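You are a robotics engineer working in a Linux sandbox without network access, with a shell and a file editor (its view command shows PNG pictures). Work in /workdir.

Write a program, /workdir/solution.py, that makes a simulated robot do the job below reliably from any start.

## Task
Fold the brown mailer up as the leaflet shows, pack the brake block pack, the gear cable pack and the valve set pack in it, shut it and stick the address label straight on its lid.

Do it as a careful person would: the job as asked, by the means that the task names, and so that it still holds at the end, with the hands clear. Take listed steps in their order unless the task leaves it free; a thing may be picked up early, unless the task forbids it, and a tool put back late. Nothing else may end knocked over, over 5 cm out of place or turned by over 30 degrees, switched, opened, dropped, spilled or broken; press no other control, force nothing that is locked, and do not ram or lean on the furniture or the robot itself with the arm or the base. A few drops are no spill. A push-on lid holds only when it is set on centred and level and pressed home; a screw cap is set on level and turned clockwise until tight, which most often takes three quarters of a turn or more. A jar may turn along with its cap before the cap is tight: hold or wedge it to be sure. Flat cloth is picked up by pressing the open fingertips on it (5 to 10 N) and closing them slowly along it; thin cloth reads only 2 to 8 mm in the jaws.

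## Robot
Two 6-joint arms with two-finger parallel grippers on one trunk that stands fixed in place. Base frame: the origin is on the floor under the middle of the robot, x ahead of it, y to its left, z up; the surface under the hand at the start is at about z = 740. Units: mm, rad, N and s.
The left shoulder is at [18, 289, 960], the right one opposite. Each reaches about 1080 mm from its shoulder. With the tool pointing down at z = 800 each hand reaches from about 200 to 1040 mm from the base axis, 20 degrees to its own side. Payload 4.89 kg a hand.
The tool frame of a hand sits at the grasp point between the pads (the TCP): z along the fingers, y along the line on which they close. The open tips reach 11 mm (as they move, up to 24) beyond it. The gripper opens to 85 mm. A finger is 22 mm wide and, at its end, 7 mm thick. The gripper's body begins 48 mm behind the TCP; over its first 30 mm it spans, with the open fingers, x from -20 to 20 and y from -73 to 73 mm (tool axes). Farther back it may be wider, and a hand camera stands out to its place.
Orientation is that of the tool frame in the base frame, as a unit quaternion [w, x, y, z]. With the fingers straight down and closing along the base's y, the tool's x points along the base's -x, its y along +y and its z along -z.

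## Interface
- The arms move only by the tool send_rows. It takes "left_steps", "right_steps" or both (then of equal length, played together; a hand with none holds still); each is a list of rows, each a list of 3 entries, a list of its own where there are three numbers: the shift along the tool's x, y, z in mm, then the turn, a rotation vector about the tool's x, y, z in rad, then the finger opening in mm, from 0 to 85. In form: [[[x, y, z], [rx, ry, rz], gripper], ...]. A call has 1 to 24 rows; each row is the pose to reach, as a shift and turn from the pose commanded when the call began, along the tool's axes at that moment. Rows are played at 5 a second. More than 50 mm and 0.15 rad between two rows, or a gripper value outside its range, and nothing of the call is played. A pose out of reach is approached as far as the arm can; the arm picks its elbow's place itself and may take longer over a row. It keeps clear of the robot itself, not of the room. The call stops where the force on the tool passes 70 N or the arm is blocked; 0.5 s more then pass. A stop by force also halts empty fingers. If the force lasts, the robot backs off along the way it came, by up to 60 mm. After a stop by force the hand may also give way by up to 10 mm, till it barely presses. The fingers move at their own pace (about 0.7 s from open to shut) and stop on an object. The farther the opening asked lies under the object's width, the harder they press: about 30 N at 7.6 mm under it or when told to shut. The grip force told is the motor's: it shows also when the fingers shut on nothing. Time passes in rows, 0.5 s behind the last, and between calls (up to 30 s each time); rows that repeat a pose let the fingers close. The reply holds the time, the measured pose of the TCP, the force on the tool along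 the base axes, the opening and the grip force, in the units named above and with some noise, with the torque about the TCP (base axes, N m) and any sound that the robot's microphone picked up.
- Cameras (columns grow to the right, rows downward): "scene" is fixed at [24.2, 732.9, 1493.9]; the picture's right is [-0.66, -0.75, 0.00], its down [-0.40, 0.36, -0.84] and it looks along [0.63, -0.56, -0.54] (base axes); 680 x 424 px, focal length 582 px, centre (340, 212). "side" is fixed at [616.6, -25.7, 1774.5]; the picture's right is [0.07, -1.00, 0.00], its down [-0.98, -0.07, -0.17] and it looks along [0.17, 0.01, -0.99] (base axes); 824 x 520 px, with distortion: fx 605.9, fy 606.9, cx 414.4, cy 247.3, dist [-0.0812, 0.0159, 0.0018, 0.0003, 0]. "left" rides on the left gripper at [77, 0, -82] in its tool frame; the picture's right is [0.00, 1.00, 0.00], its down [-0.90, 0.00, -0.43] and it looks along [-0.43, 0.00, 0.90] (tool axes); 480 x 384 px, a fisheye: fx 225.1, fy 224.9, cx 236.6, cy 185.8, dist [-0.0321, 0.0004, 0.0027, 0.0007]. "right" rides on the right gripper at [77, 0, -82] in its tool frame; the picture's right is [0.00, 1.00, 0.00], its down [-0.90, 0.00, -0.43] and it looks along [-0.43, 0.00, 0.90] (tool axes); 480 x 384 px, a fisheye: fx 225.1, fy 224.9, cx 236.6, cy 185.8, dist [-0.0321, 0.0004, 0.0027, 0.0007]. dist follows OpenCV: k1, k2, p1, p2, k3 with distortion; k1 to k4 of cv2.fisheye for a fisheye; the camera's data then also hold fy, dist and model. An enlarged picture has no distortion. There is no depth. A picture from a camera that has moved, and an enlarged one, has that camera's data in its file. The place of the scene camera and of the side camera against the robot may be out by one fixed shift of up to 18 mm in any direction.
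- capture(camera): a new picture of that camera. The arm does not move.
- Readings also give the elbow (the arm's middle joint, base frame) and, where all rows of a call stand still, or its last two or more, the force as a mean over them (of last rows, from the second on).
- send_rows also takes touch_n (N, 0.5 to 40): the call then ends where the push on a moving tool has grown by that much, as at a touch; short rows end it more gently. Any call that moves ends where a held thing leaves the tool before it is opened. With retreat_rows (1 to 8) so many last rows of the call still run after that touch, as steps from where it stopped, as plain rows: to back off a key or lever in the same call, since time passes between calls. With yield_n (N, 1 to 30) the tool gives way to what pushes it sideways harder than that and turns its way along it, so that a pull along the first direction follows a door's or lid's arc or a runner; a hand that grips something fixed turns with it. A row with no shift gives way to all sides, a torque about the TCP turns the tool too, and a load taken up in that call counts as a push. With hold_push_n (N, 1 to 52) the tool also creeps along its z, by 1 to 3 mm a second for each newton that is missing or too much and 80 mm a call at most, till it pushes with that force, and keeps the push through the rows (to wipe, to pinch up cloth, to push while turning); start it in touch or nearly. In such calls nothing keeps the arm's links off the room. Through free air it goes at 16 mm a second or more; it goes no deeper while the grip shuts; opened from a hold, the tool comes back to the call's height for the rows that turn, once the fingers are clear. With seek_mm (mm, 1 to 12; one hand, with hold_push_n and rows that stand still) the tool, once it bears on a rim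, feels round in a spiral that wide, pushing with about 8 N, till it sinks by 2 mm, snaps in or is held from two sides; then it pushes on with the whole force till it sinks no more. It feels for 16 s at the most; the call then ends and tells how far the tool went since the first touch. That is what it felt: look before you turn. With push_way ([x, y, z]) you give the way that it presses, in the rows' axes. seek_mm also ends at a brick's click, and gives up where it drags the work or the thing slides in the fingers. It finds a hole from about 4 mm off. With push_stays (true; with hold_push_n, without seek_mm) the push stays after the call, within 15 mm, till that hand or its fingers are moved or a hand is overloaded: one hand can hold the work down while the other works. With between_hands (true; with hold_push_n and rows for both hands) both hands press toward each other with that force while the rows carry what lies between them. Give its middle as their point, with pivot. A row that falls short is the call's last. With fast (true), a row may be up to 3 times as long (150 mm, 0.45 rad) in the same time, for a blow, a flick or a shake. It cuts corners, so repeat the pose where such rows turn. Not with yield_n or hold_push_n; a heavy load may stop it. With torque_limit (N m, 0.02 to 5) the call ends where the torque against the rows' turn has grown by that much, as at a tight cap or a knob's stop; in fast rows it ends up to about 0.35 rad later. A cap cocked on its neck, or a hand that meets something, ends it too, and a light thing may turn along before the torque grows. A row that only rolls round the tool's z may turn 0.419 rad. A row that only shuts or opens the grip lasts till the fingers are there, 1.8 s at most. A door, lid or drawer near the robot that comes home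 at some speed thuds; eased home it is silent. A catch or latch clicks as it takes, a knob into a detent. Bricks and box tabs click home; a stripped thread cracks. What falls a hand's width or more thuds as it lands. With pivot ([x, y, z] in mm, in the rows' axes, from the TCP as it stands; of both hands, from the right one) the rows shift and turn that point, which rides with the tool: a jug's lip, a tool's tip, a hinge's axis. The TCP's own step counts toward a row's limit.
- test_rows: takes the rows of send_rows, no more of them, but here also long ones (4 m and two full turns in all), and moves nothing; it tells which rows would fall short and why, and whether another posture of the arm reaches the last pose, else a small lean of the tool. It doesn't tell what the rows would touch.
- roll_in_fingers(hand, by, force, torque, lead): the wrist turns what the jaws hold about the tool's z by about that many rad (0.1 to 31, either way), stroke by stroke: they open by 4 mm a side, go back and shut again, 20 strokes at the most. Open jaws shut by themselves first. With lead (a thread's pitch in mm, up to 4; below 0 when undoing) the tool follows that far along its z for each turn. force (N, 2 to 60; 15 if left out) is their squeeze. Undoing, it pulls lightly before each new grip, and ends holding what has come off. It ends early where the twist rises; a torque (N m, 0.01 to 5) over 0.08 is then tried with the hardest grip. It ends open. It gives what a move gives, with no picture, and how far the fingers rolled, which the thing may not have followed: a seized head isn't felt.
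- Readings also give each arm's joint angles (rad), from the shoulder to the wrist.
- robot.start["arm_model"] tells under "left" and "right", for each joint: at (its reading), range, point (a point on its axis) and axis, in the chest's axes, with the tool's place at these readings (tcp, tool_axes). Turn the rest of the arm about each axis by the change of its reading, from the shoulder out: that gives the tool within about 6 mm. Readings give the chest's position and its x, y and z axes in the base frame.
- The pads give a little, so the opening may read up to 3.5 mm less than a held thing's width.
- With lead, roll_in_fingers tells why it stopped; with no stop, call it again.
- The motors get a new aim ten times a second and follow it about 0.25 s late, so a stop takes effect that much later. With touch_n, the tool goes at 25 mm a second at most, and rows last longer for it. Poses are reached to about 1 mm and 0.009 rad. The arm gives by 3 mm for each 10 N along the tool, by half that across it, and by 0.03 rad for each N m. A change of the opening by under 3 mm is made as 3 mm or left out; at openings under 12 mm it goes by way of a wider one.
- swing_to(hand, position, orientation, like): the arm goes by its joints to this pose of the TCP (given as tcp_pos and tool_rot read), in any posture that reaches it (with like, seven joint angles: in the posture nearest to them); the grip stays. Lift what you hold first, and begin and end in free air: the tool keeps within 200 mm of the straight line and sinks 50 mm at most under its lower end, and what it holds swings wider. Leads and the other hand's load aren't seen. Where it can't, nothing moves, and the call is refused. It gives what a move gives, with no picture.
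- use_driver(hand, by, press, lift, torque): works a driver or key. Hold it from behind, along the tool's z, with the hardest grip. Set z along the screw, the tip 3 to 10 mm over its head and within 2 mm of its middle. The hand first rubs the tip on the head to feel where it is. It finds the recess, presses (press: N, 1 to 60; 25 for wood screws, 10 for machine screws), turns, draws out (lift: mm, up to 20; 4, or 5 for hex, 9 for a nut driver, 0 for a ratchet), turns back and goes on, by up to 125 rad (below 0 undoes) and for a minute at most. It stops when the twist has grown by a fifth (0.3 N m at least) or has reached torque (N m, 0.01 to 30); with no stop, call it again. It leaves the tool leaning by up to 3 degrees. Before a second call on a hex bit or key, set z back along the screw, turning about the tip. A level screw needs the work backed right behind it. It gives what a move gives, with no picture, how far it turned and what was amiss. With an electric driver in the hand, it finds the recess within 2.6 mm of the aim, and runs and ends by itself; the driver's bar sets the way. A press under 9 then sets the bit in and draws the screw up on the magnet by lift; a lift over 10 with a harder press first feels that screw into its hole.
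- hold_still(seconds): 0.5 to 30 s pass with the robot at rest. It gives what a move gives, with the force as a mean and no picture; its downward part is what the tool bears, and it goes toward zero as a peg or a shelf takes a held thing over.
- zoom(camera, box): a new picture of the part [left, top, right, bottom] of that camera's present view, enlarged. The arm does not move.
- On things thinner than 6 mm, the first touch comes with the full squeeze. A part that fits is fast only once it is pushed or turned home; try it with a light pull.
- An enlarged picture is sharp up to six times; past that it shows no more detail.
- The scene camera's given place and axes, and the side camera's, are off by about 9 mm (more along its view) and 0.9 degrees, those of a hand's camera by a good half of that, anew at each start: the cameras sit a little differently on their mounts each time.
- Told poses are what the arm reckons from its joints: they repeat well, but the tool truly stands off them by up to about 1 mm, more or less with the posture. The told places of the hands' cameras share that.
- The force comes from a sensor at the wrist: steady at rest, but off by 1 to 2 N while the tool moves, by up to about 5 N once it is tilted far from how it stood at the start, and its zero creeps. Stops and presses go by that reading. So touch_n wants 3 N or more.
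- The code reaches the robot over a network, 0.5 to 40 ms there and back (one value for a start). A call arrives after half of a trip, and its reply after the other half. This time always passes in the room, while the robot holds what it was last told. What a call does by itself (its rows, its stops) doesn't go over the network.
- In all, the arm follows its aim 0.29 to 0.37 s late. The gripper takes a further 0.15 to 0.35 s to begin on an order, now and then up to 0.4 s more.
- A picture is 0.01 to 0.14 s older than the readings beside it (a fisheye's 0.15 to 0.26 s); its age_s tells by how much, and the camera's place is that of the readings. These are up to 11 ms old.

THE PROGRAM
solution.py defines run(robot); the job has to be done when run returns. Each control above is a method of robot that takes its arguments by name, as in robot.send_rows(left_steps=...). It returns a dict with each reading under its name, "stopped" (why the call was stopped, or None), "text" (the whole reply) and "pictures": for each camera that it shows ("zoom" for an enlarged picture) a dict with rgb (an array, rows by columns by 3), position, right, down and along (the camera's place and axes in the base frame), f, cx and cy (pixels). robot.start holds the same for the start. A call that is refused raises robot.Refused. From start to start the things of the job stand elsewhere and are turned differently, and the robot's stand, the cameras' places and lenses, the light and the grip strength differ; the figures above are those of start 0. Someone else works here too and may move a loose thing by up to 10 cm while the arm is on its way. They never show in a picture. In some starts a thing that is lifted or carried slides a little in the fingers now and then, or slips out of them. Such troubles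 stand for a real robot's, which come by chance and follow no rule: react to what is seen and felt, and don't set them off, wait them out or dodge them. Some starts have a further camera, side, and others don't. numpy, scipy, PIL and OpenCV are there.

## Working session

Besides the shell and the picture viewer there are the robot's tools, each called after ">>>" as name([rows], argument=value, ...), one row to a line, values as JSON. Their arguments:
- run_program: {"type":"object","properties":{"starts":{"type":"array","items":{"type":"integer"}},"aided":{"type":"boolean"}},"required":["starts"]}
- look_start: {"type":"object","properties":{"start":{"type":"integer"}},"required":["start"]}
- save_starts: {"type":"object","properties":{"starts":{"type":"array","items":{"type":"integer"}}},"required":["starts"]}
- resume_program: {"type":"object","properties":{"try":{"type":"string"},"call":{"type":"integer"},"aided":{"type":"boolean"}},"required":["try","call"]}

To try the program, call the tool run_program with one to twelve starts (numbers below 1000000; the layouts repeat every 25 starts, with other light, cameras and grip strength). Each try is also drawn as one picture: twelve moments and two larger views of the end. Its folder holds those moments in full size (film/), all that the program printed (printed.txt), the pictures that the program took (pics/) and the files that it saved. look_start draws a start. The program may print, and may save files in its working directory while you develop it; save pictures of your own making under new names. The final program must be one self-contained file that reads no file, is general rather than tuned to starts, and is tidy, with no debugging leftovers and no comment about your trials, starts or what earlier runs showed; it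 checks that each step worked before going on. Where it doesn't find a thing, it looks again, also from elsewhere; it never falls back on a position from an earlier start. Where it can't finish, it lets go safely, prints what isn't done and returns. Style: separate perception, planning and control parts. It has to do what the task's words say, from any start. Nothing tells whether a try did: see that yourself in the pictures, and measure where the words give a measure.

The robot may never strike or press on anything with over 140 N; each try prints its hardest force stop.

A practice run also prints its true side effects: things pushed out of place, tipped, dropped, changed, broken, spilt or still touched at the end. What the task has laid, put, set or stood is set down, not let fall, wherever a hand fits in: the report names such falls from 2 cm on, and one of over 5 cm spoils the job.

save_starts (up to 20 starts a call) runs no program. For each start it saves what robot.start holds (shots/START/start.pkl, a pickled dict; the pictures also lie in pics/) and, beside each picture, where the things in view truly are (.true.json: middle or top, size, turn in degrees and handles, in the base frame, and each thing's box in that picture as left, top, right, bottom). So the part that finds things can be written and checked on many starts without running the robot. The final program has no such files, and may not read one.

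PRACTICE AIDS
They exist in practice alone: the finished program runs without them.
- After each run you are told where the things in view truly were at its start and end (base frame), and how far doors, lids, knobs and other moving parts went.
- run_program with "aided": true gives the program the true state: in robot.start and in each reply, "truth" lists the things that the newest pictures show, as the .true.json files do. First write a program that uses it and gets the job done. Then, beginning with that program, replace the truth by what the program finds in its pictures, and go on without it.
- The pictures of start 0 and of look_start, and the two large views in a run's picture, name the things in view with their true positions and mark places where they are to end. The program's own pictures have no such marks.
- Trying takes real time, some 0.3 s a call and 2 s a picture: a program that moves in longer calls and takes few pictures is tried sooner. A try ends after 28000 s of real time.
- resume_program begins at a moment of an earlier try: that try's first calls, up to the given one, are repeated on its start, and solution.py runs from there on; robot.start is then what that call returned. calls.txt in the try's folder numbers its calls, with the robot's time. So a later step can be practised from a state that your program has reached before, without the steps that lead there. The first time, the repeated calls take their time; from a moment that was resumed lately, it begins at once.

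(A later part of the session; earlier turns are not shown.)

```bash
cd /workdir; sed -n 331,640p src/3_planning.py
```

```text
    """Ways to set the shut fingertips on the middle of a pack."""
    top = apply(frame, (0, 0, pack.height))
    return [fingertip(top, DOWN, attitude(lean, towards, camera))
            for lean, towards, camera in ((10, 180, 180), (25, 180, 180), (25, -135, -135), (35, 180, -120),
                                          (35, -90, -90), (35, -135, -60))]


def plan_carry(pack, start):
    """The pack's way, in the mailer's frame: low over the table, round the lid and up over the side wall."""
    lifted = raised(start, CARRY_HEIGHT)
    aside = shift(x=max(0, 260 - start[0, 3])) @ lifted
    return [lifted, aside, pose((260, 0, CARRY_HEIGHT), start[:3, :3]), planar(175, 0, -90, CARRY_HEIGHT),
            planar(165, 0, -90, 78), raised(above_slot(pack), 15)]


def hand_gap(frame, opening, points):
    """How near a hand at this pose comes to the points."""
    balls = hand_balls(opening)
    gaps = np.linalg.norm(apply(frame, balls[:, :3])[:, None] - points, axis=2) - balls[:, 3:]
    return gaps.min(initial=np.inf)


# ---- The lid

OPEN_BOX = {'front wall': 90, 'back wall': 90,
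            **{f'{side} {name}': 90 for side in HANDS
               for name in ('front ear', 'back ear', 'outer wall', 'wall top', 'inner wall')}}
WALL_PINCH = tool((90, -13, 40), attitude(30, -90, -90))
FRONT_PINCH = tool((35, -54, 40), attitude(0, 0, 0))
RIM_HOLD = Hold(tool((-95, -5, 62), attitude(23, 180, 180), 60, (-3, 0, 0)), opening=60, force=22)


def lid_frames(lid, tuck=0.0):
    return panel_frames({**OPEN_BOX, 'lid': lid, 'tuck': tuck})


def lid_pinch(lid):
    """The left jaws across the top of the lid, reaching over the tuck."""
    return lid_frames(lid)['lid'] @ tool((10, 209, CARD / 2), attitude(90, 102, 180))


def plan_lid_pinch(lid):
    """Ends with the left jaws shut on the lid."""
    pinch = lid_pinch(lid)
    return (path([shift(x=-200, z=80) @ pinch, raised(pinch, 80)], opening=60) + path([pinch], 20)
            + path([pinch], opening=0, wait=FINGER_TIME))


def plan_lid_uprighting(lid):
    """The left hand takes the reclining lid where it can reach it, and bends it upright."""
    pinch = shift(y=28) @ lid_pinch(0)
    return (path([shift(x=-200, z=90) @ pinch, raised(pinch, 90)], opening=85) + path([pinch], 20)
            + path([lid_pinch(0)], 5, 4) + path([lid_pinch(0)], opening=0, wait=FINGER_TIME)
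            + path(map(lid_pinch, span(0, 25, 4)), wait=SETTING_TIME) + path(map(lid_pinch, span(25, 0, 4))))


def plan_lid_release():
    pinch = lid_pinch(0)
    return path([pinch], opening=50, wait=FINGER_TIME) + path([raised(pinch, 80), shift(x=-200, z=80) @ pinch])


def plan_wing():
    def push(angle):
        lean, towards = np.interp(angle, [90, 160], [40, 56]), np.interp(angle, [-5, 90, 160], [20, -30, -72])
        rotation = attitude(lean, towards, np.interp(angle, [0, 160], [-70, -10]))
        return against({**OPEN_BOX, 'right wing': angle}, 'right wing', (119, 170), rotation)

    start = shift(y=12) @ push(-10)
    return (path([shift(x=70) @ start, start], opening=0)
            + path(map(push, span(-10, 160, 8)), 12, wait=SETTING_TIME)
            + path([*map(push, span(160, 75, 12)), shift(x=70) @ push(75)], 25))


def tuck_pinch(lid, tuck):
    return lid_frames(lid, tuck)['tuck'] @ tool((0, 242, CARD / 2), attitude(90, 90, 0))


def plan_tuck(lid):
    """Twist the tuck over, and pull the lid forward by it so that it stays leaning over the box."""
    pinch, end = tuck_pinch(lid, 0), tuck_pinch(20, 46)
    twist_over = along_keys(((lid, 0), (-6, 91)), 16)
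    pull = along_keys(((-6, 91), (25, 52), (46, 39)), 7)
    ease = along_keys(((46, 39), (20, 46)), 8)
    back_off = end @ shift(z=-50)
    return (path([shift(x=200, z=42) @ pinch, raised(pinch, 42)], opening=40) + path([pinch], 15)
            + path([pinch], opening=0, wait=FINGER_TIME)
            + path([tuck_pinch(*key) for key in twist_over], wait=SETTING_TIME)
            + path([tuck_pinch(*key) for key in pull], wait=SETTING_TIME)
            + path([tuck_pinch(*key) for key in ease]) + path([end], opening=40, wait=FINGER_TIME)
            + path([back_off, shift(x=150, z=30) @ back_off]))


def astride_corner(lid, tuck, lean, slack=0.0):
    """The pose and opening with one fingertip on the tuck and the other on the lid."""
    frames, rotation = lid_frames(lid, tuck), attitude(lean, -90, 0)
    across = rotation[:, 1] * np.sign(rotation[1, 1])
    on_tuck, crease = apply(frames['tuck'], (0, 248.5, 0)), apply(frames['lid'], (0, 217.5, 0))
    normal = frames['lid'][:3, 2]
    opening = float(np.clip((crease - on_tuck) @ normal / (across @ normal) + slack, 0, 85))
    return tool(on_tuck + across * opening / 2, rotation, opening), opening


def on_lid(lid, opening, press=0.0):
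    """The pose and opening with the rear fingertip on the lid."""
    rotation = attitude(25, -90, 0)
    across = rotation[:, 1] * np.sign(rotation[1, 1])
    point = apply(lid_frames(lid)['lid'], (0, 177.5, press))
    return tool(point - across * opening / 2, rotation, opening), opening


def plan_shutting(lid, tuck):
    """Curl the tuck under between the fingers, lead it in behind the front wall and press the lid down."""
    keys = ((lid, tuck, 0, 12), (max(lid, 40), max(tuck, 55), 0, 10), (48, 80, 5, 6), (50, 121, 18, 0),
            (62, 121, 25, 0), (70, 116, 25, 0))
    poses, openings = zip(*[astride_corner(*key) for key in along_keys(keys, 7)])
    presses, press_openings = zip(on_lid(71, 56), on_lid(76, 66), on_lid(90, 66), on_lid(90, 66, 5))
    return (path([shift(x=170, z=60) @ poses[0], raised(poses[0], 50)], opening=openings[0])
            + path(poses[:1], 15) + path(poses, 8, openings) + path(presses, 3, press_openings, wait=SETTING_TIME)
            + path([raised(presses[-1], 25)], 8) + path([raised(presses[-1], 90)]))


# ---- The label

LABEL_SPOT = shift(x=18, z=60.4) @ turn((1, 0, 0), 1.3)
LABEL_DROOP = 32


def nip(y=-26.0, z=0.0):
    """The jaws above and below the label's lower end."""
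    return tool((0, y, z), attitude(62, -90, 180))


def plan_label_nip():
    start = nip(-66, 4)
    return (path([raised(start @ shift(z=-40), 70), start], opening=30) + path([nip(z=4)], 10)
            + path([nip(z=4)], opening=0, wait=FINGER_TIME))


def plan_label_peel():
    return path([nip(-24, 14), nip(-20, 29), nip(-18, 54)], 5) + path([nip(-18, 94)], 10)


def laying(angle):
    """The jaws with the label's far end on the lid and the label rising to them at angle."""
    sin, cos = sin_cos(angle)
    return nip(38 - 64.5 * cos, 64.5 * sin)


def thumb(y, z):
    return tool((0, y, z), attitude(15, 0, -90))


def plan_dabs():
    """Press the label down, spot by spot, from the end that is already stuck."""
    waypoints = []
    for y in (25, 11, -3, -17, -30):
        waypoints += path([thumb(y, 12)], 15) + path([thumb(y, -3)], 5, wait=0.6) + path([thumb(y, 12)], 8)
    return waypoints


# ---- Room on the table

OVERHANG = 21
BALANCE = shift(y=55)
OVERDRAG = 1.25
LOW_SWEEP = Slab(rectangle(-255, 255, -120, 30), 0)
HIGH_SWEEP = Slab([(-350, -120), (350, -120), (350, 30), (270, 190), (-270, 190), (-350, 30)], 0)


class Room:
    """Plans where on the table the flat mailer is folded and by which way it is dragged there.

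    edge is a frame on the table's front edge, turned like a mailer whose front is along it.
    """

    CELL, HALF = 4, 100

    def __init__(self, edge):
        self.edge = edge
        cells = np.arange(-self.HALF, self.HALF + 1) * self.CELL
        grid = np.stack(np.meshgrid(cells, cells, indexing='ij'), axis=-1)
        self.field = np.min([panel.slab.distance(grid) for panel in PANELS.values()], axis=0)
        self.corners = np.vstack([panel.slab.rims[0] for panel in PANELS.values()])[::4]

    def station(self, along, inset=0.0):
        """The mailer's pose at a place along the edge, with its front overhanging unless it is inset."""
        return self.edge @ shift(along, 54 - OVERHANG + inset)

    def depth(self, points):
        """How far points lie behind the table's edge."""
        return apply(inverse(self.edge), points)[..., 1]

    def along(self, thing):
        return apply(inverse(self.edge), thing[:3, 3])[0]

    def gaps(self, mailers, points):
        """How near the flat mailer comes to each point, over all these poses."""
        local = np.einsum('mji,mpj->mpi', mailers[:, :3, :3], points - mailers[:, None, :3, 3])
        cells = np.clip(np.rint(local[..., :2] / self.CELL).astype(int) + self.HALF, 0, 2 * self.HALF)
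        return self.field[cells[..., 0], cells[..., 1]].min(axis=0)

    @staticmethod
    def leg(start, end, parts):
        """Poses on the way from start to end, turning about the mailer's point of balance."""
        a, b = start @ BALANCE, end @ BALANCE
        yaw, by = yaw_of(a), yaw_of(inverse(a) @ b)
        return np.array([planar(*(a + part * (b - a))[:2, 3], yaw + part * by, TABLE) @ inverse(BALANCE)
                         for part in parts])

    @staticmethod
    def length(start, end):
        distance, angle = apart(start @ BALANCE, end @ BALANCE)
        return distance + 2.6 * angle

    def routes(self, mailer, station):
        """Ways to the station, as lists of poses: straight, or by a place where the mailer turns."""
        yield [mailer, station]
        start, end = mailer @ BALANCE, station @ BALANCE
        by = yaw_of(inverse(start) @ end)
        for x, y, part in product((-40, 0, 40, 80), (-80, -40, 0, 40, 80), (0, 0.5, 1)):
            via = planar(end[0, 3] + x, (start[1, 3] + end[1, 3]) / 2 + y, yaw_of(start) + part * by, TABLE)
            yield [mailer, via @ inverse(BALANCE), station]

    def sweep(self, route):
        return np.vstack([self.leg(a, b, span(0, 1, 14 / (1 + self.length(a, b)))) for a, b in zip(route, route[1:])])

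    def in_the_way(self, route, sweep, thing, margin):
        """Whether the mailer on its route, or a hand at the station, comes too near a thing's points."""
        at_start = self.gaps(sweep[:1], thing).min()
        return (self.gaps(sweep, thing).min() < min(margin, at_start - 4)
                or LOW_SWEEP.distance(apply(inverse(route[-1]), thing)).min() < margin)

    def plan(self, mailer, packs, label, places=None):
        """The best route to a station, and the packs that have to make way for it."""
        stand = solid_points([(label @ STAND_FOOT[0], STAND_FOOT[1])])[::3]
        tall = solid_points([(label, LABEL)])
        things = {pack: solid_points([(frame, pack.slab)])[::4] for pack, frame in packs.items()}
        farthest = max(self.depth(apply(mailer, self.corners)).max(), 320) + 10
        best = (np.inf, None, None)
        for along in places or range(-60, 150, 15):
            station = self.station(along)
            if HIGH_SWEEP.distance(apply(inverse(station), tall)).min() < 15:
                continue
            for route in self.routes(mailer, station):
                cost = sum(self.length(a, b) + 80 for a, b in zip(route, route[1:])) + 0.5 * abs(along)
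                if cost >= best[0]:
                    continue
                sweep = self.sweep(route)
                reach = max(self.depth(apply(frame, self.corners)).max() for frame in sweep[::2])
                if reach > farthest or self.in_the_way(route, sweep, stand, 20):
                    continue
                blocking = [pack for pack, points in things.items() if self.in_the_way(route, sweep, points, 15)]
                best = min(best, (cost + 500 * len(blocking), route, blocking), key=lambda option: option[0])
        if best[1] is None:
            raise Trouble('there is no room to bring the mailer to the edge of the table')
        return best[1:]

    def parking(self, pack, packs, mailer, suits):
        """The nearest pose that suits, to which a pack can be shoved without meeting anything."""
        start = packs[pack]
        others = [(frame, other.slab) for other, frame in packs.items() if other is not pack]
        outermost = max(self.along(frame) for frame in packs.values()) + 50
        offsets = sorted(product(range(-200, 201, 15), repeat=2), key=lambda offset: np.hypot(*offset))
        for x, y in offsets[1:]:
            spot = shift(x, y) @ start
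            if self.along(spot) > outermost or self.depth(spot[:3, 3]) < 65 or spot[0, 3] > max(start[0, 3], 880):
                continue
            way = [solid_points([(blend(start, spot, part), pack.slab)])[::4] for part in np.linspace(0, 1, 7)]
            gaps = [min(slab.distance(apply(inverse(frame), points)).min() for frame, slab in others + mailer)
                    for points in way]
            if min(gaps) >= min(10, gaps[0] - 1) and gaps[-1] > 30 and suits(spot):
                return spot
        raise Trouble(f'there is no free place for the {pack.name}')

    def packing_stations(self, packs, label):
        """Poses for the erected box, wholly on the table, the best placed between packs and label first."""
        by_packs = min(self.along(frame) for frame in packs.values()) - 250
        by_label = self.along(label) + 220
        places = sorted(range(-60, 61, 10), key=lambda along: max(0, along - by_packs)
                        + 3 * max(0, by_label - along) + 0.2 * abs(along))
        return [self.station(along, inset=OVERHANG + 10) for along in places]

    def stroke(self, mailer, goal, folds):
        """For each hand, the fingertip's points for one drag of the mailer towards the goal.

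        The fingertips slip on the card, so they go farther than the mailer is to go.
        """
        frames = panel_frames({**folds, 'base': 0})
        flat = [panel.slab for name, panel in PANELS.items() if frames[name][2, 2] > 0.99]

        def inside(points, margin):
            return np.min([slab.distance(points) for slab in flat], axis=0) < -margin

        spots = np.array([(x, y, CARD) for x in range(-200, 201, 10) for y in range(-100, 251, 10)], float)
        spots = spots[inside(spots, 20)]
        for longest in (130, 70, 35):
            part = min(1.0, longest / max(self.length(mailer, goal), 1))
            poses = self.leg(mailer, goal, np.linspace(0, part * OVERDRAG, 14))
            slip = inverse(self.leg(mailer, goal, [part])[0]) @ poses[-1]
            tracks = np.stack([apply(frame, spots[inside(apply(slip, spots), 5)]) for frame in poses], axis=1)
            tracks = tracks[(self.depth(tracks).min(axis=1) > 15) & (tracks[..., 0].max(axis=1) < 900)]
            offsets = tracks[:, None] - tracks[None]
            spread = np.minimum(offsets[..., 1].min(axis=2), 260) - 0.1 * np.abs(offsets[..., 0]).max(axis=2)
            if spread.max(initial=0) > 180:
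                return dict(zip(HANDS, tracks[list(np.unravel_index(spread.argmax(), spread.shape))]))
        raise Trouble('the hands find no places to drag the mailer by')
```

```bash
cd /workdir; cat src/4_control.py
```

```text
# ======================================================================================
# Control: checked moves, touches and readings
# ======================================================================================

class Rig:
    """Moves the hands through waypoints in the base frame and keeps the latest readings."""

    ROW_TIME = 0.2
    ROW_TURN = 7.5
    ROWS_A_CALL = 24
    STIFFNESS = 2.5

    def __init__(self, robot):
        self.robot = robot
        self.reading = robot.start
        self.arms = {hand: Arm(robot.start, hand) for hand in HANDS}
        self.commanded = {hand: self.measured(hand) for hand in HANDS}
        self.aim = dict(self.commanded)
        self.opening = {hand: min(85.0, self.width(hand)) for hand in HANDS}
        self.table_front = 550.0
        self.heard = ''
        self.at_rest = True

    def measured(self, hand):
        w, x, y, z = self.reading[f'{hand}_tool_rot']
        return pose(self.reading[f'{hand}_tcp_pos'], Rotation.from_quat([x, y, z, w]).as_matrix())

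    def joints(self, hand):
        return np.array(self.reading[f'{hand}_joint angles'])[Arm.MOVING]

    def width(self, hand):
        return self.reading[f'{hand}_grip_width']

    def squeeze(self, hand):
        return self.reading[f'{hand}_finger_force']

    def lift_force(self, hand):
        return self.reading[f'{hand}_contact_force'][2]

    def balls(self):
        """Balls that cover both arms and hands as they stand."""
        parts = []
        for hand in HANDS:
            fingers = hand_balls(self.width(hand))
            parts += [self.arms[hand].balls(self.joints(hand)),
                      np.column_stack([apply(self.measured(hand), fingers[:, :3]), fingers[:, 3]])]
        return np.vstack(parts)

    def picture(self, camera):
        """A picture is a little old when it comes, so the arms first come to rest."""
        if not self.at_rest:
            self.reading, self.at_rest = self.robot.hold_still(seconds=0.5), True
        return self.robot.capture(camera=camera)['pictures'][camera]

    def rows(self, start, opening, waypoints):
        """The poses and openings, one for each row, that lead through the waypoints."""
        rows = []
        for point in waypoints:
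            distance, angle = apart(start, point.pose)
            count = max(1, int(np.ceil(max(distance / point.step, angle / self.ROW_TURN) - 1e-6)))
            goal = opening if point.opening is None else point.opening
            rows += [(blend(start, point.pose, part), opening + part * (goal - opening))
                     for part in np.arange(1, count + 1) / count]
            rows += [rows[-1]] * round(point.wait / self.ROW_TIME)
            start, opening = point.pose, goal
        return rows

    def reaches(self, hand, target):
        joints = self.joints(hand)
        for part in np.linspace(0, 1, 7)[1:]:
            joints = self.arms[hand].solve(blend(self.aim[hand], target, part), joints)
            if joints is None:
                return False
        return joints[2] > 0.25

    def check(self, rows):
        """Refuse rows that are out of reach, or bring an arm to the table or to the other arm."""
        joints = {hand: self.joints(hand) for hand in HANDS}
        balls = {hand: self.arms[hand].balls(joints[hand]) for hand in HANDS}
        count = len(rows['left'])
        for index in (*range(1, count - 1, 2), count - 1):
            for hand in HANDS:
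                solved = self.arms[hand].solve(rows[hand][index][0], joints[hand])
                if solved is None:
                    raise Trouble(f'a path is out of reach of the {hand} arm')
                if solved is not joints[hand]:
                    joints[hand], balls[hand] = solved, self.arms[hand].balls(solved)
                x, _, z, radius = balls[hand].T
                if (np.hypot(np.maximum(self.table_front - x, 0), np.maximum(z - TABLE, 0)) < radius + 5).any():
                    raise Trouble(f'a path would bring the {hand} arm to the table')
            left, right = balls['left'], balls['right']
            if (np.linalg.norm(left[:, None, :3] - right[:, :3], axis=2) < left[:, 3:] + right[:, 3]).any():
                raise Trouble('a path would bring the arms together')

    def move(self, paths, **options):
        """Play the hands' paths together. Tells whether a touch that was asked for ended the move."""
        rows = self.in_step({hand: self.rows(self.aim[hand], self.opening[hand], paths.get(hand, []))
                             for hand in HANDS})
        self.check(rows)
        self.at_rest, resumed = False, 0
        while rows['left']:
            stop, played = self.send({hand: rows[hand][:self.ROWS_A_CALL] for hand in HANDS}, paths, options)
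            rows = {hand: rows[hand][played:] for hand in HANDS}
            if not stop:
                continue
            if 'left the tool' in stop and resumed < 8:
                # This stop also comes when a finger leaves the card; the job checks its own grips.
                resumed += 1
                lead = {hand: self.rows(self.commanded[hand], rows[hand][0][1], path([rows[hand][0][0]], 20))
                        for hand in HANDS}
                rows = {hand: first + rows[hand][1:] for hand, first in self.in_step(lead).items()}
                continue
            self.aim.update({hand: self.commanded[hand] for hand in paths})
            if 'touch_n' in options and 'asked' in stop:
                return True
            self.aim = dict(self.commanded)
            raise Trouble(stop)
        return False

    def in_step(self, rows):
        """Both hands' rows at one length: a hand that is done stays where it is."""
        count = max(map(len, rows.values()))
        last = {hand: rows[hand][-1] if rows[hand] else (self.aim[hand], self.opening[hand]) for hand in HANDS}
        return {hand: rows[hand] + [last[hand]] * (count - len(rows[hand])) for hand in HANDS}

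    def send(self, rows, moving, options):
        """One call. Gives why it was stopped, if it was, and how many rows were completed."""
        steps = {}
        for hand in HANDS:
            here = self.commanded[hand]
            if hand in moving or not np.array_equal(here, rows[hand][0][0]):
                steps[f'{hand}_steps'] = [[apply(inverse(here), frame[:3, 3]).tolist(), twist(here, frame).tolist(),
                                           float(np.clip(opening, 0, 85))] for frame, opening in rows[hand]]
        self.reading = self.robot.send_rows(**steps, **options)
        self.heard += ''.join(re.findall(r'heard:(.*)', self.reading['text']))
        stop, last = self.reading['stopped'], len(rows['left'])
        row = re.search(r'in row (\d+)', stop or '')
        last = min(int(row.group(1)), last) if row else last
        for hand in HANDS:
            self.aim[hand], self.opening[hand] = rows[hand][last - 1]
            self.commanded[hand] = self.measured(hand) if stop else self.aim[hand]
        if not stop:
            for hand in HANDS:
                if apart(self.aim[hand], self.measured(hand))[0] > 30:
                    raise Trouble(f'the {hand} hand did not get where it was sent')
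        return stop, last - 1 if stop else last

    def grip(self, hand, opening):
        self.move({hand: path([self.aim[hand]], opening=opening, wait=FINGER_TIME)})

    def feel(self, hand, target, force=4):
        """Go slowly towards the target. Tells whether the hand touched something on its way."""
        return self.move({hand: path([target], 8)}, touch_n=force)

    def bear_down(self, hand, force, idle):
        """Press down with about this force; idle is what the sensor read before the touch."""
        for _ in range(4):
            missing = force - (self.lift_force(hand) - idle)
            if abs(missing) < 0.12 * force:
                return
            self.move({hand: path([raised(self.aim[hand], -missing / self.STIFFNESS)], 4, wait=0.2)})
        if abs(force - (self.lift_force(hand) - idle)) > 0.4 * force:
            raise Trouble(f'the {hand} hand finds nothing firm to press on')
```

```bash
cd /workdir; cat src/5_job.py
```

```text
# ======================================================================================
# The job: its steps, each checked and tried again if need be
# ======================================================================================

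TRIES = 4
CRUISE_HEIGHT = 260


def both(name, angle):
    return {f'{side} {name}': angle for side in HANDS}


class Job:
    """Keeps what is known of the things, and does the steps of the job."""

    def __init__(self, robot):
        self.rig = Rig(robot)
        self.eyes = Eyes()
        self.room = None
        self.mailer, self.folds = None, {}
        self.station = None
        self.packs = {}
        self.label = None
        self.carried = None

    def steps(self):
        return [('find the things', self.survey),
                ('bring the mailer to the edge of the table', self.bring_to_edge),
                ('fold the front wall', self.fold_front_wall),
                ('fold the back wall', self.fold_back_wall),
                ('fold the ears', self.fold_ears),
                ('fold the side walls', self.fold_side_walls),
                ('put the packs in', self.pack_all),
                ('fold the wings and the tuck', self.fold_lid),
                ('shut the lid', self.shut_lid),
                ('stick the label on', self.stick_label)]

    # ---- Looking

    def shots(self, cameras=HANDS):
        pictures = {camera: self.rig.picture(camera) for camera in cameras}
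        return [self.eyes.shot(camera, picture, self.rig.balls()) for camera, picture in pictures.items()]

    def stance(self):
        """A frame near the mailer, square to the robot, in which the places to look from are given."""
        x, y = (720, 0) if self.mailer is None else self.mailer[:2, 3]
        return planar(np.clip(x, 620, 760), np.clip(y, -120, 120), -90, TABLE)

    def home(self, hand):
        return path([self.stance() @ for_hand(hand, HOME)], opening=0)

    def rise(self, hand, height):
        """The hand's way up to a height: back along its own axis or, where that is out of reach, straight up."""
        here = self.rig.aim[hand]
        back = drawn_back(here, height)
        return path([back if self.rig.reaches(hand, back) else raised(here, back[2, 3] - here[2, 3])])

    def go_home(self, hands=HANDS):
        """The hands rise, then go to the sides of the mailer. Neither may be under or round anything."""
        self.rig.move({hand: self.rise(hand, 170) + self.home(hand) for hand in hands})

    def views(self, hands=HANDS):
        """Shots from one lookout after the other, for as long as they are asked for."""
        for lookout, hand in product(LOOKOUTS, hands):
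            self.rig.move({hand: path([self.stance() @ for_hand(hand, lookout)])})
            shots = self.shots([hand])
            self.rig.move({hand: self.home(hand)})
            yield shots

    def find(self, what, detect, shots, hands=HANDS):
        """What detect finds in the shots, or else in further ones from elsewhere."""
        found = detect(shots)
        if found is None:
            self.go_home(hands)
            for more in self.views(hands):
                found = detect(more)
                if found is not None:
                    break
            else:
                raise Trouble(f'the {what} is not to be seen')
        return found

    def look(self, guesses=(), hands=HANDS):
        """Measure the mailer's pose and folds. guesses are changes that its folds may have undergone."""
        loose = {name: 4 for name in PANELS if 'wall' in name or 'ear' in name or name in ('lid', 'tuck')
                 if abs(self.folds.get(name, 0)) > 10}
        loose.update({name: 15 for guess in guesses for name in guess})
        guesses = [{**self.folds, **guess, 'base': 0} for guess in (*guesses, {})]
        # While the back wall is bent only a little, the lid may lie flat and hold the base up.
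        guesses += [{**folds, 'base': folds['back wall']} for folds in guesses if 10 < folds.get('back wall', 0) < 60]
        self.mailer, self.folds = self.find(
            'mailer', lambda shots: self.eyes.mailer(shots, self.mailer, guesses, loose), self.shots(hands), hands)

    def survey(self):
        """Find all the things, calibrate the hands' cameras on the flat mailer and feel for the table's edge."""
        start = [self.eyes.shot(camera, self.rig.robot.start['pictures'][camera], self.rig.balls())
                 for camera in (*HANDS, 'scene')]
        for _ in range(TRIES):
            self.mailer = self.find('mailer', self.eyes.flat_mailer, start)
            self.go_home()
            start = self.shots()
            shots = start + [shot for more in self.views() for shot in more]
            mailer = self.eyes.calibrate(shots, self.find('mailer', self.eyes.flat_mailer, start))
            if mailer is not None:
                break
        else:
            raise Trouble('the views of the mailer do not agree')
        self.mailer = mailer
        self.label = self.find('label', self.eyes.label_on_stand, shots)
        for pack in PACKS:
            self.packs[pack] = self.find(pack.name, lambda some: self.eyes.pack(some, pack), shots)
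        left, right = (self.feel_edge(hand) for hand in HANDS)
        yaw = np.degrees(np.arctan2(*(right - left)[1::-1]))
        self.room = Room(planar(np.interp(0, [right[1], left[1]], [right[0], left[0]]), 0, yaw, TABLE))
        self.rig.table_front = min(left[0], right[0])

    def feel_edge(self, hand):
        """A point on the table's front edge, beside the mailer."""
        points = solid_points(mailer_solids(self.mailer, {}))
        front = points[points[:, 0] < points[:, 0].min() + 110, 1]
        y = max(front.max() + 45, 150) if hand == 'left' else min(front.min() - 45, -150)

        def probe(x, z):
            return tool((x, y, TABLE + z), attitude(0, 0, 180))

        for x in points[:, 0].min() - np.array([60, 130, 200]):
            x = min(x, 620)
            self.rig.move({hand: path([probe(x, 130), probe(x, 30)])})
            if not self.rig.feel(hand, probe(x, -12)) and self.rig.feel(hand, probe(x + 260, -12)):
                edge = self.rig.measured(hand)[0, 3] + 11
                self.rig.move({hand: path([probe(edge - 40, -12), probe(edge - 40, 130)]) + self.home(hand)})
                return np.array([edge, y])
            self.rig.move({hand: path([raised(self.rig.aim[hand], 130)])})
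        raise Trouble('the edge of the table is not to be felt')

    # ---- Moving the mailer and shoving packs

    def bring_to_edge(self):
        route, blocking = self.room.plan(self.mailer, self.packs, self.label)
        self.station = route[-1]
        for _ in range(TRIES):
            if not blocking:
                break
            sweep = self.room.sweep(route)
            for pack in sorted(blocking, key=lambda pack: -self.room.along(self.packs[pack])):
                self.shove(pack, lambda spot: not self.room.in_the_way(
                    route, sweep, solid_points([(spot, pack.slab)]), 28))
            self.go_home()
            self.look()
            route, blocking = self.room.plan(self.mailer, self.packs, self.label, [self.room.along(self.station)])
        for goal in route[1:-1]:
            self.drag(goal, lambda: self.room.length(self.mailer, goal) < 25)
        self.seat(overhanging=True)

    def seated(self, overhanging):
        """Whether the mailer is at its station; if it is to overhang, both its sides must do so as planned."""
        sides = np.array([(-142, -55, 0), (142, -55, 0)])
        along, depth, _ = np.abs(apply(inverse(self.station) @ self.mailer, sides) - sides).max(axis=0)
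        return along < 20 and depth < (6 if overhanging else 16)

    def seat(self, overhanging=False):
        """Bring the mailer to its station, if it is not there."""
        if self.folds.get('front wall', 0) < 60:
            self.drag(self.station, lambda: self.seated(overhanging))
            return
        for _ in range(TRIES):
            if self.seated(overhanging):
                return
            self.slide()
        raise Trouble('the mailer does not stay where it is put')

    def drag(self, goal, arrived):
        """Drag the flat mailer with two fingertips."""
        for _ in range(4 * TRIES):
            if arrived():
                return
            tracks = self.room.stroke(self.mailer, goal, self.folds)
            poses = {hand: [fingertip(point, DOWN, attitude(10, 180, 180)) for point in track]
                     for hand, track in tracks.items()}
            self.rig.move({hand: path([raised(poses[hand][0], z) for z in (110, 30)]) for hand in HANDS})
            self.rig.move({hand: path([raised(poses[hand][0], 2)], 10) for hand in HANDS})
            self.rig.move({hand: path([raised(poses[hand][0], -4)], 3, wait=0.4)
                           + path([raised(frame, -4) for frame in poses[hand]], wait=0.4)
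                           + path([raised(poses[hand][-1], 15)], 10) for hand in HANDS})
            self.mailer = self.room.leg(self.mailer, goal, [min(1, 110 / self.room.length(self.mailer, goal))])[0]
            self.go_home()
            self.look()
        raise Trouble('the mailer does not follow the fingers')

    def slide(self):
        """Slide the mailer to its station by its front wall."""
        here = self.mailer @ panel_frames(self.folds)['base'] @ FRONT_PINCH
        there = self.station @ FRONT_PINCH
        self.rig.move({'right': path([drawn_back(here, 190), here @ shift(z=-35)], opening=44)})
        if not self.rig.feel('right', here):
            self.rig.grip('right', 0)
            if self.rig.width('right') > 1:
                self.rig.move({'right': path([there], 15, wait=0.4)})
                self.mailer = self.station
            self.rig.grip('right', 44)
        self.go_home()
        self.look()

    def cruise(self, hand, target, opening):
        """Go to a pose from above, passing over the open lid."""
        here = self.rig.aim[hand]
        if np.linalg.norm((target - here)[:2, 3]) > 30:
            height = CRUISE_HEIGHT if self.folds.get('back wall', 0) > 10 > self.folds.get('lid', 0) else 130
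            self.rig.move({hand: self.rise(hand, height) + path([drawn_back(target, height), target], opening=opening)})
        else:
            self.rig.move({hand: path([target], opening=opening)})

    def free_for_hand(self, frame, opening):
        """Whether the right hand reaches the pose, and can come down to it clear of the mailer."""
        points = solid_points(mailer_solids(self.mailer, self.folds))[::3]
        points = points[points[:, 2] > TABLE + 12]
        way = [frame, *(drawn_back(raised(frame, 70), height) for height in span(100, CRUISE_HEIGHT, 40))]
        return (all(hand_gap(place, opening, points) > 8 for place in way)
                and all(self.rig.reaches('right', place) for place in (way[0], way[1], way[-1])))

    def sight(self, pack):
        """Look for a pack from where the right hand is. Tells whether it lies where it was thought to."""
        before, shots = self.packs[pack], self.shots(['right'])
        found = self.eyes.pack(shots, pack, around(before))
        self.packs[pack] = found if found is not None else self.find(
            pack.name, lambda some: self.eyes.pack(some, pack), shots)
        return found is not None and min(self.room.length(before, end) for end in grips(pack, found)) < 25

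    def shove(self, pack, suits):
        """Drag a pack with the fingertips until it lies at a place that suits."""
        for _ in range(2 * TRIES):
            start = self.packs[pack]
            if suits(start):
                return
            press = next((frame for frame in shoving_poses(pack, start) if self.free_for_hand(frame, 0)), None)
            if press is None:
                raise Trouble(f'the {pack.name} is out of reach')
            self.cruise('right', raised(press, 70), 0)
            if not self.sight(pack):
                continue
            flat = [solid for solid in mailer_solids(self.mailer, self.folds) if solid[0][2, 2] > 0.99]
            start, press = self.packs[pack], shift(*(self.packs[pack] - start)[:3, 3]) @ press
            spot = self.room.parking(pack, self.packs, flat, suits)
            way = (spot - start)[:3, 3]
            way *= min(1 + 12 / np.linalg.norm(way), 70 / np.linalg.norm(way))
            self.rig.move({'right': path([raised(press, 20)])})
            idle = self.rig.lift_force('right')
            if self.rig.feel('right', raised(press, -5)):
                self.rig.bear_down('right', 9, idle)
                end = shift(*way * OVERDRAG) @ self.rig.aim['right']
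                self.rig.move({'right': path([end], 10, wait=0.4)})
                self.packs[pack] = shift(*way) @ start
            self.rig.move({'right': path([raised(self.rig.aim['right'], 75)], 20)})
            self.sight(pack)
        raise Trouble(f'the {pack.name} does not follow the fingers')

    # ---- Folding

    def play(self, hand, waypoints, side='right'):
        """Run a path that is given in the mailer's frame, mirrored if it is for the left side."""
        waypoints = [point._replace(pose=for_hand(side, point.pose)) for point in waypoints]
        self.rig.move({hand: placed(self.mailer, waypoints)})

    def confirm(self, hand):
        """Look once more, with this hand's camera, just before the mailer is worked on."""
        before = self.mailer
        self.look(hands=[hand])
        distance, angle = apart(before, self.mailer)
        if distance > 10 or angle > 4:
            raise Trouble('the mailer has moved')

    def hold(self, hold, side='right'):
        """Press the mailer on the table with the hand from the other side."""
        hand, spot = OTHER[side], self.mailer @ for_hand(side, hold.pose)
        self.rig.move({hand: path([raised(spot, 130), raised(spot, 70)], opening=hold.opening)})
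        idle = self.rig.lift_force(hand)
        if not self.rig.feel(hand, raised(spot, -6)) or self.rig.measured(hand)[2, 3] > spot[2, 3] + 8:
            raise Trouble('the mailer is not under the fingers')
        self.rig.bear_down(hand, hold.force, idle)

    def back_off(self):
        """Take both hands off whatever they are at, and out of the way."""
        pinching = [hand for hand in HANDS if self.rig.opening[hand] == 0 and self.rig.width(hand) > 1]
        for hand in pinching:
            self.rig.grip(hand, self.rig.width(hand) + 25)
        self.rig.move({hand: path([self.rig.aim[hand] @ shift(z=-70)], 15) for hand in HANDS
                       if self.rig.aim[hand][2, 3] < TABLE + 200 or hand in pinching} or {'left': self.home('left')})
        self.go_home()

    def work(self, action, outcomes, wanted, overhanging=False):
        """Do an action on the mailer until the wanted folds are seen to lie in their ranges.

        outcomes are the changes of its folds that the action may bring, the intended one first.
        """
        for _ in range(TRIES):
            self.seat(overhanging)
            try:
                action()
                self.go_home()
            except Trouble as trouble:
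                print(f'Starting a step over: {trouble}')
                self.back_off()
            self.look(outcomes)
            amiss = [name for name, (low, high) in wanted.items() if not low <= self.folds.get(name, 0) <= high]
            if not amiss:
                return
        raise Trouble(f'the {amiss[0]} stands at {self.folds.get(amiss[0], 0):.0f} degrees')

    def held(self, hold, plan, side='right'):
        """An action: one hand holds the mailer down while the other runs the path that plan gives."""
        def action():
            self.hold(hold, side)
            self.confirm(side)
            self.play(side, plan(), side)
        return action

    def fold_front_wall(self):
        self.work(self.held(BACK_WALL_HOLD, plan_back_crease),
                  [{'back wall': 27}], {'back wall': (18, 50)}, overhanging=True)
        self.work(self.held(FLAT_HOLD, plan_front_wall),
                  [{'front wall': 94, **both('front ear', -42)}, {'front wall': 45}],
                  {'front wall': (82, 104)}, overhanging=True)

    def fold_back_wall(self):
        def press_over():
            self.held(SIDE_HOLD, lambda: plan_back_wall(self.folds['back wall']))()
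            self.play('left', plan_lid_recline())
            self.hold(SIDE_HOLD)
            self.play('right', plan_back_release())

        self.work(self.held(BASE_HOLD, lambda: plan_back_lift(self.folds['back wall'])),
                  [{'back wall': 41}], {'back wall': (34, 70)})
        self.work(press_over, [{'back wall': 93, 'lid': -22, **both('back ear', -42)}, {'back wall': 90, 'lid': 0},
                               {'back wall': 65}], {'back wall': (82, 104), 'lid': (-35, -8)})

    def fold_ears(self):
        for side in ('right', 'left'):
            back, front = f'{side} back ear', f'{side} front ear'
            self.work(self.held(INSIDE_HOLD, plan_ears, side),
                      [{back: 82, front: 82, 'back wall': 86, 'front wall': 86}, {back: 82}, {front: 82}],
                      {back: (60, 110), front: (60, 110)})

    def fold_side_walls(self):
        for side in ('right', 'left'):
            self.crease_side(side)
            self.close_side(side)

    def crease_side(self, side):
        def plan():
            splayed = min(self.folds['front wall'], self.folds['back wall']) < 88
            return (plan_uprighting() if splayed and side == 'right' else []) + plan_side_crease()

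        outer = f'{side} outer wall'
        self.work(self.held(FIRM_INSIDE_HOLD, plan, side),
                  [{outer: 30, 'front wall': 88, 'back wall': 88}], {outer: (22, 60)}, overhanging=True)

    def close_side(self, side):
        outer, top, inner = (f'{side} {name}' for name in ('outer wall', 'wall top', 'inner wall'))

        def plan():
            return (plan_side_wall if self.folds.get(inner, 0) < 30 else plan_side_retake)(self.folds[outer])

        def close():
            self.rig.heard = ''
            self.held(FIRM_INSIDE_HOLD, plan, side)()
            for depth in (7, 11):
                self.play(side, plan_side_press(depth), side)
                if 'click' in self.rig.heard:
                    break

        self.work(close, [{outer: 90, top: 86, inner: 93, f'{side} front ear': 90, f'{side} back ear': 90},
                          {outer: 46, top: 37, inner: 65}, {outer: 46}], {outer: (82, 98)})

    # ---- Packing

    def grip_for(self, pack, frame):
        """The pack's pose as seen from an end from which the hand can take it, or None."""
        return next((end for end in grips(pack, frame)
                     if self.free_for_hand(end @ pack_grip(pack), pack.width + 18)), None)

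    def pick(self, pack):
        """Take a pack from the table. Gives the pose at which it lay."""
        for _ in range(2 * TRIES):
            self.shove(pack, lambda spot: self.grip_for(pack, spot) is not None)
            self.cruise('right', raised(self.grip_for(pack, self.packs[pack]) @ pack_grip(pack), 60), pack.width + 18)
            end = self.grip_for(pack, self.packs[pack]) if self.sight(pack) else None
            if end is None:
                continue
            grip = end @ pack_grip(pack)
            self.rig.move({'right': path([raised(grip, 25)], 20)})
            if not self.rig.feel('right', grip):
                self.rig.grip('right', pack.width - 8)
                if self.holds(pack):
                    self.carried = pack
                    return end
                self.rig.grip('right', pack.width + 18)
            self.rig.move({'right': path([raised(grip, 60)], 20)})
        raise Trouble(f'the {pack.name} is not to be gripped')

    def holds(self, pack):
        return self.rig.squeeze('right') > 5 and abs(self.rig.width('right') - pack.width) < 5

    def put_in(self, pack):
        start = inverse(self.mailer) @ self.pick(pack)
        self.play('right', path([frame @ pack_grip(pack) for frame in plan_carry(pack, start)], 30))
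        if self.holds(pack):
            self.confirm('left')
            above, inside = (frame @ pack_grip(pack) for frame in (above_slot(pack), pack_in_box(pack)))
            self.play('right', path([above, blend(above, inside, 0.7)], 12))
            self.rig.feel('right', self.mailer @ inside)
            self.rig.grip('right', pack.width + 5)
            self.carried = None
            self.play('right', path([above], 15) + path([tool((0, -10, 130), attitude(0, 0, -90))]))
        self.carried = None

    def is_in(self, pack):
        frame = self.eyes.pack(self.shots(['right']), pack, around(self.mailer, 90), CARD)
        if frame is None:
            return False
        x, y, _ = np.abs(solid_points([(inverse(self.mailer) @ frame, pack.slab)])).max(axis=0)
        return x < 88 and y < 58

    def pack_all(self):
        highest = raised(tuck_pinch(0, 0), 50)
        self.station = max(self.room.packing_stations(self.packs, self.label),
                           key=lambda station: self.rig.reaches('right', station @ highest))
        for pack in PACKS:
            for _ in range(TRIES):
                self.seat()
                self.put_in(pack)
                done = self.is_in(pack)
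                self.go_home()
                if done:
                    del self.packs[pack]
                    break
                self.look()
                self.packs[pack] = self.find(pack.name, lambda some: self.eyes.pack(some, pack), self.shots())
            else:
                raise Trouble(f'the {pack.name} is not in the box')
        self.look()

    # ---- Shutting

    def fold_lid(self):
        def upright():
            self.play('right', path([raised(WALL_PINCH, 90), raised(WALL_PINCH, 30)], opening=40))
            self.confirm('left')
            self.play('right', path([WALL_PINCH], 10) + path([WALL_PINCH], opening=0, wait=FINGER_TIME))
            self.play('left', plan_lid_uprighting(self.folds['lid']) + plan_lid_release())
            self.play('right', path([WALL_PINCH], opening=40, wait=FINGER_TIME) + path([raised(WALL_PINCH, 70)]))

        def wing(side):
            def action():
                self.play(OTHER[side], plan_lid_pinch(self.folds['lid']), side)
                self.confirm(side)
                self.play(side, plan_wing(), side)
                self.play(OTHER[side], plan_lid_release(), side)
            return action

        self.work(upright, [{'lid': 0}], {'lid': (-10, 12)})
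        for side in ('right', 'left'):
            name = f'{side} wing'
            self.work(wing(side), [{name: 91}, {name: 50}], {name: (80, 110)})
        self.work(self.held(RIM_HOLD, lambda: plan_tuck(self.folds['lid'])),
                  [{'lid': 20, 'tuck': 46}, {'tuck': 46}], {'lid': (8, 45), 'tuck': (32, 90)})

    def shut_lid(self):
        self.work(self.held(RIM_HOLD, lambda: plan_shutting(self.folds['lid'], self.folds['tuck'])),
                  [{'lid': 91, 'tuck': 90}, {'lid': 70, 'tuck': 90}, {'lid': 48, 'tuck': 70}], {'lid': (86, 96)})

    # ---- Labelling

    def take_label(self):
        for _ in range(2 * TRIES):
            before = self.label
            self.cruise('left', before @ LABEL_VIEW, 0)
            self.label = self.find('label', self.eyes.label_on_stand, self.shots(['left']), ['left'])
            if apart(before, self.label)[0] > 25:
                continue
            self.rig.move({'left': placed(self.label, plan_label_nip())})
            self.rig.move({'left': placed(self.label, plan_label_peel())})
            return
        raise Trouble('the label is not to be gripped')

    def stick_label(self):
        self.take_label()
        spot = self.mailer @ LABEL_SPOT
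        self.rig.move({'left': path([raised(spot @ laying(LABEL_DROOP), 50)], 30)})
        self.confirm('right')
        spot = self.mailer @ LABEL_SPOT
        self.rig.move({'left': placed(spot, path([raised(laying(LABEL_DROOP), 10)], 15)
                                      + path(map(laying, span(LABEL_DROOP, 8, 3)), 4))})
        self.rig.move({'right': placed(spot, path([shift(x=40) @ thumb(25, 60), thumb(25, 8)])
                                       + path([thumb(25, -2)], 4, wait=0.6))})
        self.rig.move({'left': placed(spot, path([raised(laying(8), 3)], opening=20, wait=FINGER_TIME)
                                      + path([shift(y=-40, z=3) @ laying(8)], 6)
                                      + path([shift(-150, -60, 80) @ laying(8)]))})
        self.rig.move({'right': placed(spot, plan_dabs())})
        self.go_home()
        self.look([{'lid': 91}])
        label = self.eyes.label_near(self.shots(), self.mailer @ LABEL_SPOT, ON_TABLE)
        if label is None or abs(yaw_of(inverse(self.mailer) @ label)) > 8:
            raise Trouble('the label is not seen to lie straight on the lid')

    def let_go(self):
        """End safely: set down what is carried, and take the hands clear."""
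        if self.carried is not None and self.holds(self.carried):
            here = self.rig.aim['right']
            self.rig.feel('right', raised(here, TABLE + 24 - here[2, 3]))
            self.rig.grip('right', self.carried.width + 8)
        self.back_off()


def run(robot):
    job = Job(robot)
    steps = job.steps()
    for index, (_, step) in enumerate(steps):
        try:
            step()
        except (Trouble, robot.Refused) as trouble:
            print(f'Stopped: {trouble}. Not done: {", ".join(name for name, _ in steps[index:])}.')
            try:
                job.let_go()
            except (Trouble, robot.Refused) as more:
                print(f'The hands could not be taken clear: {more}.')
            return
    print('The mailer is folded, packed, shut and labelled.')
```

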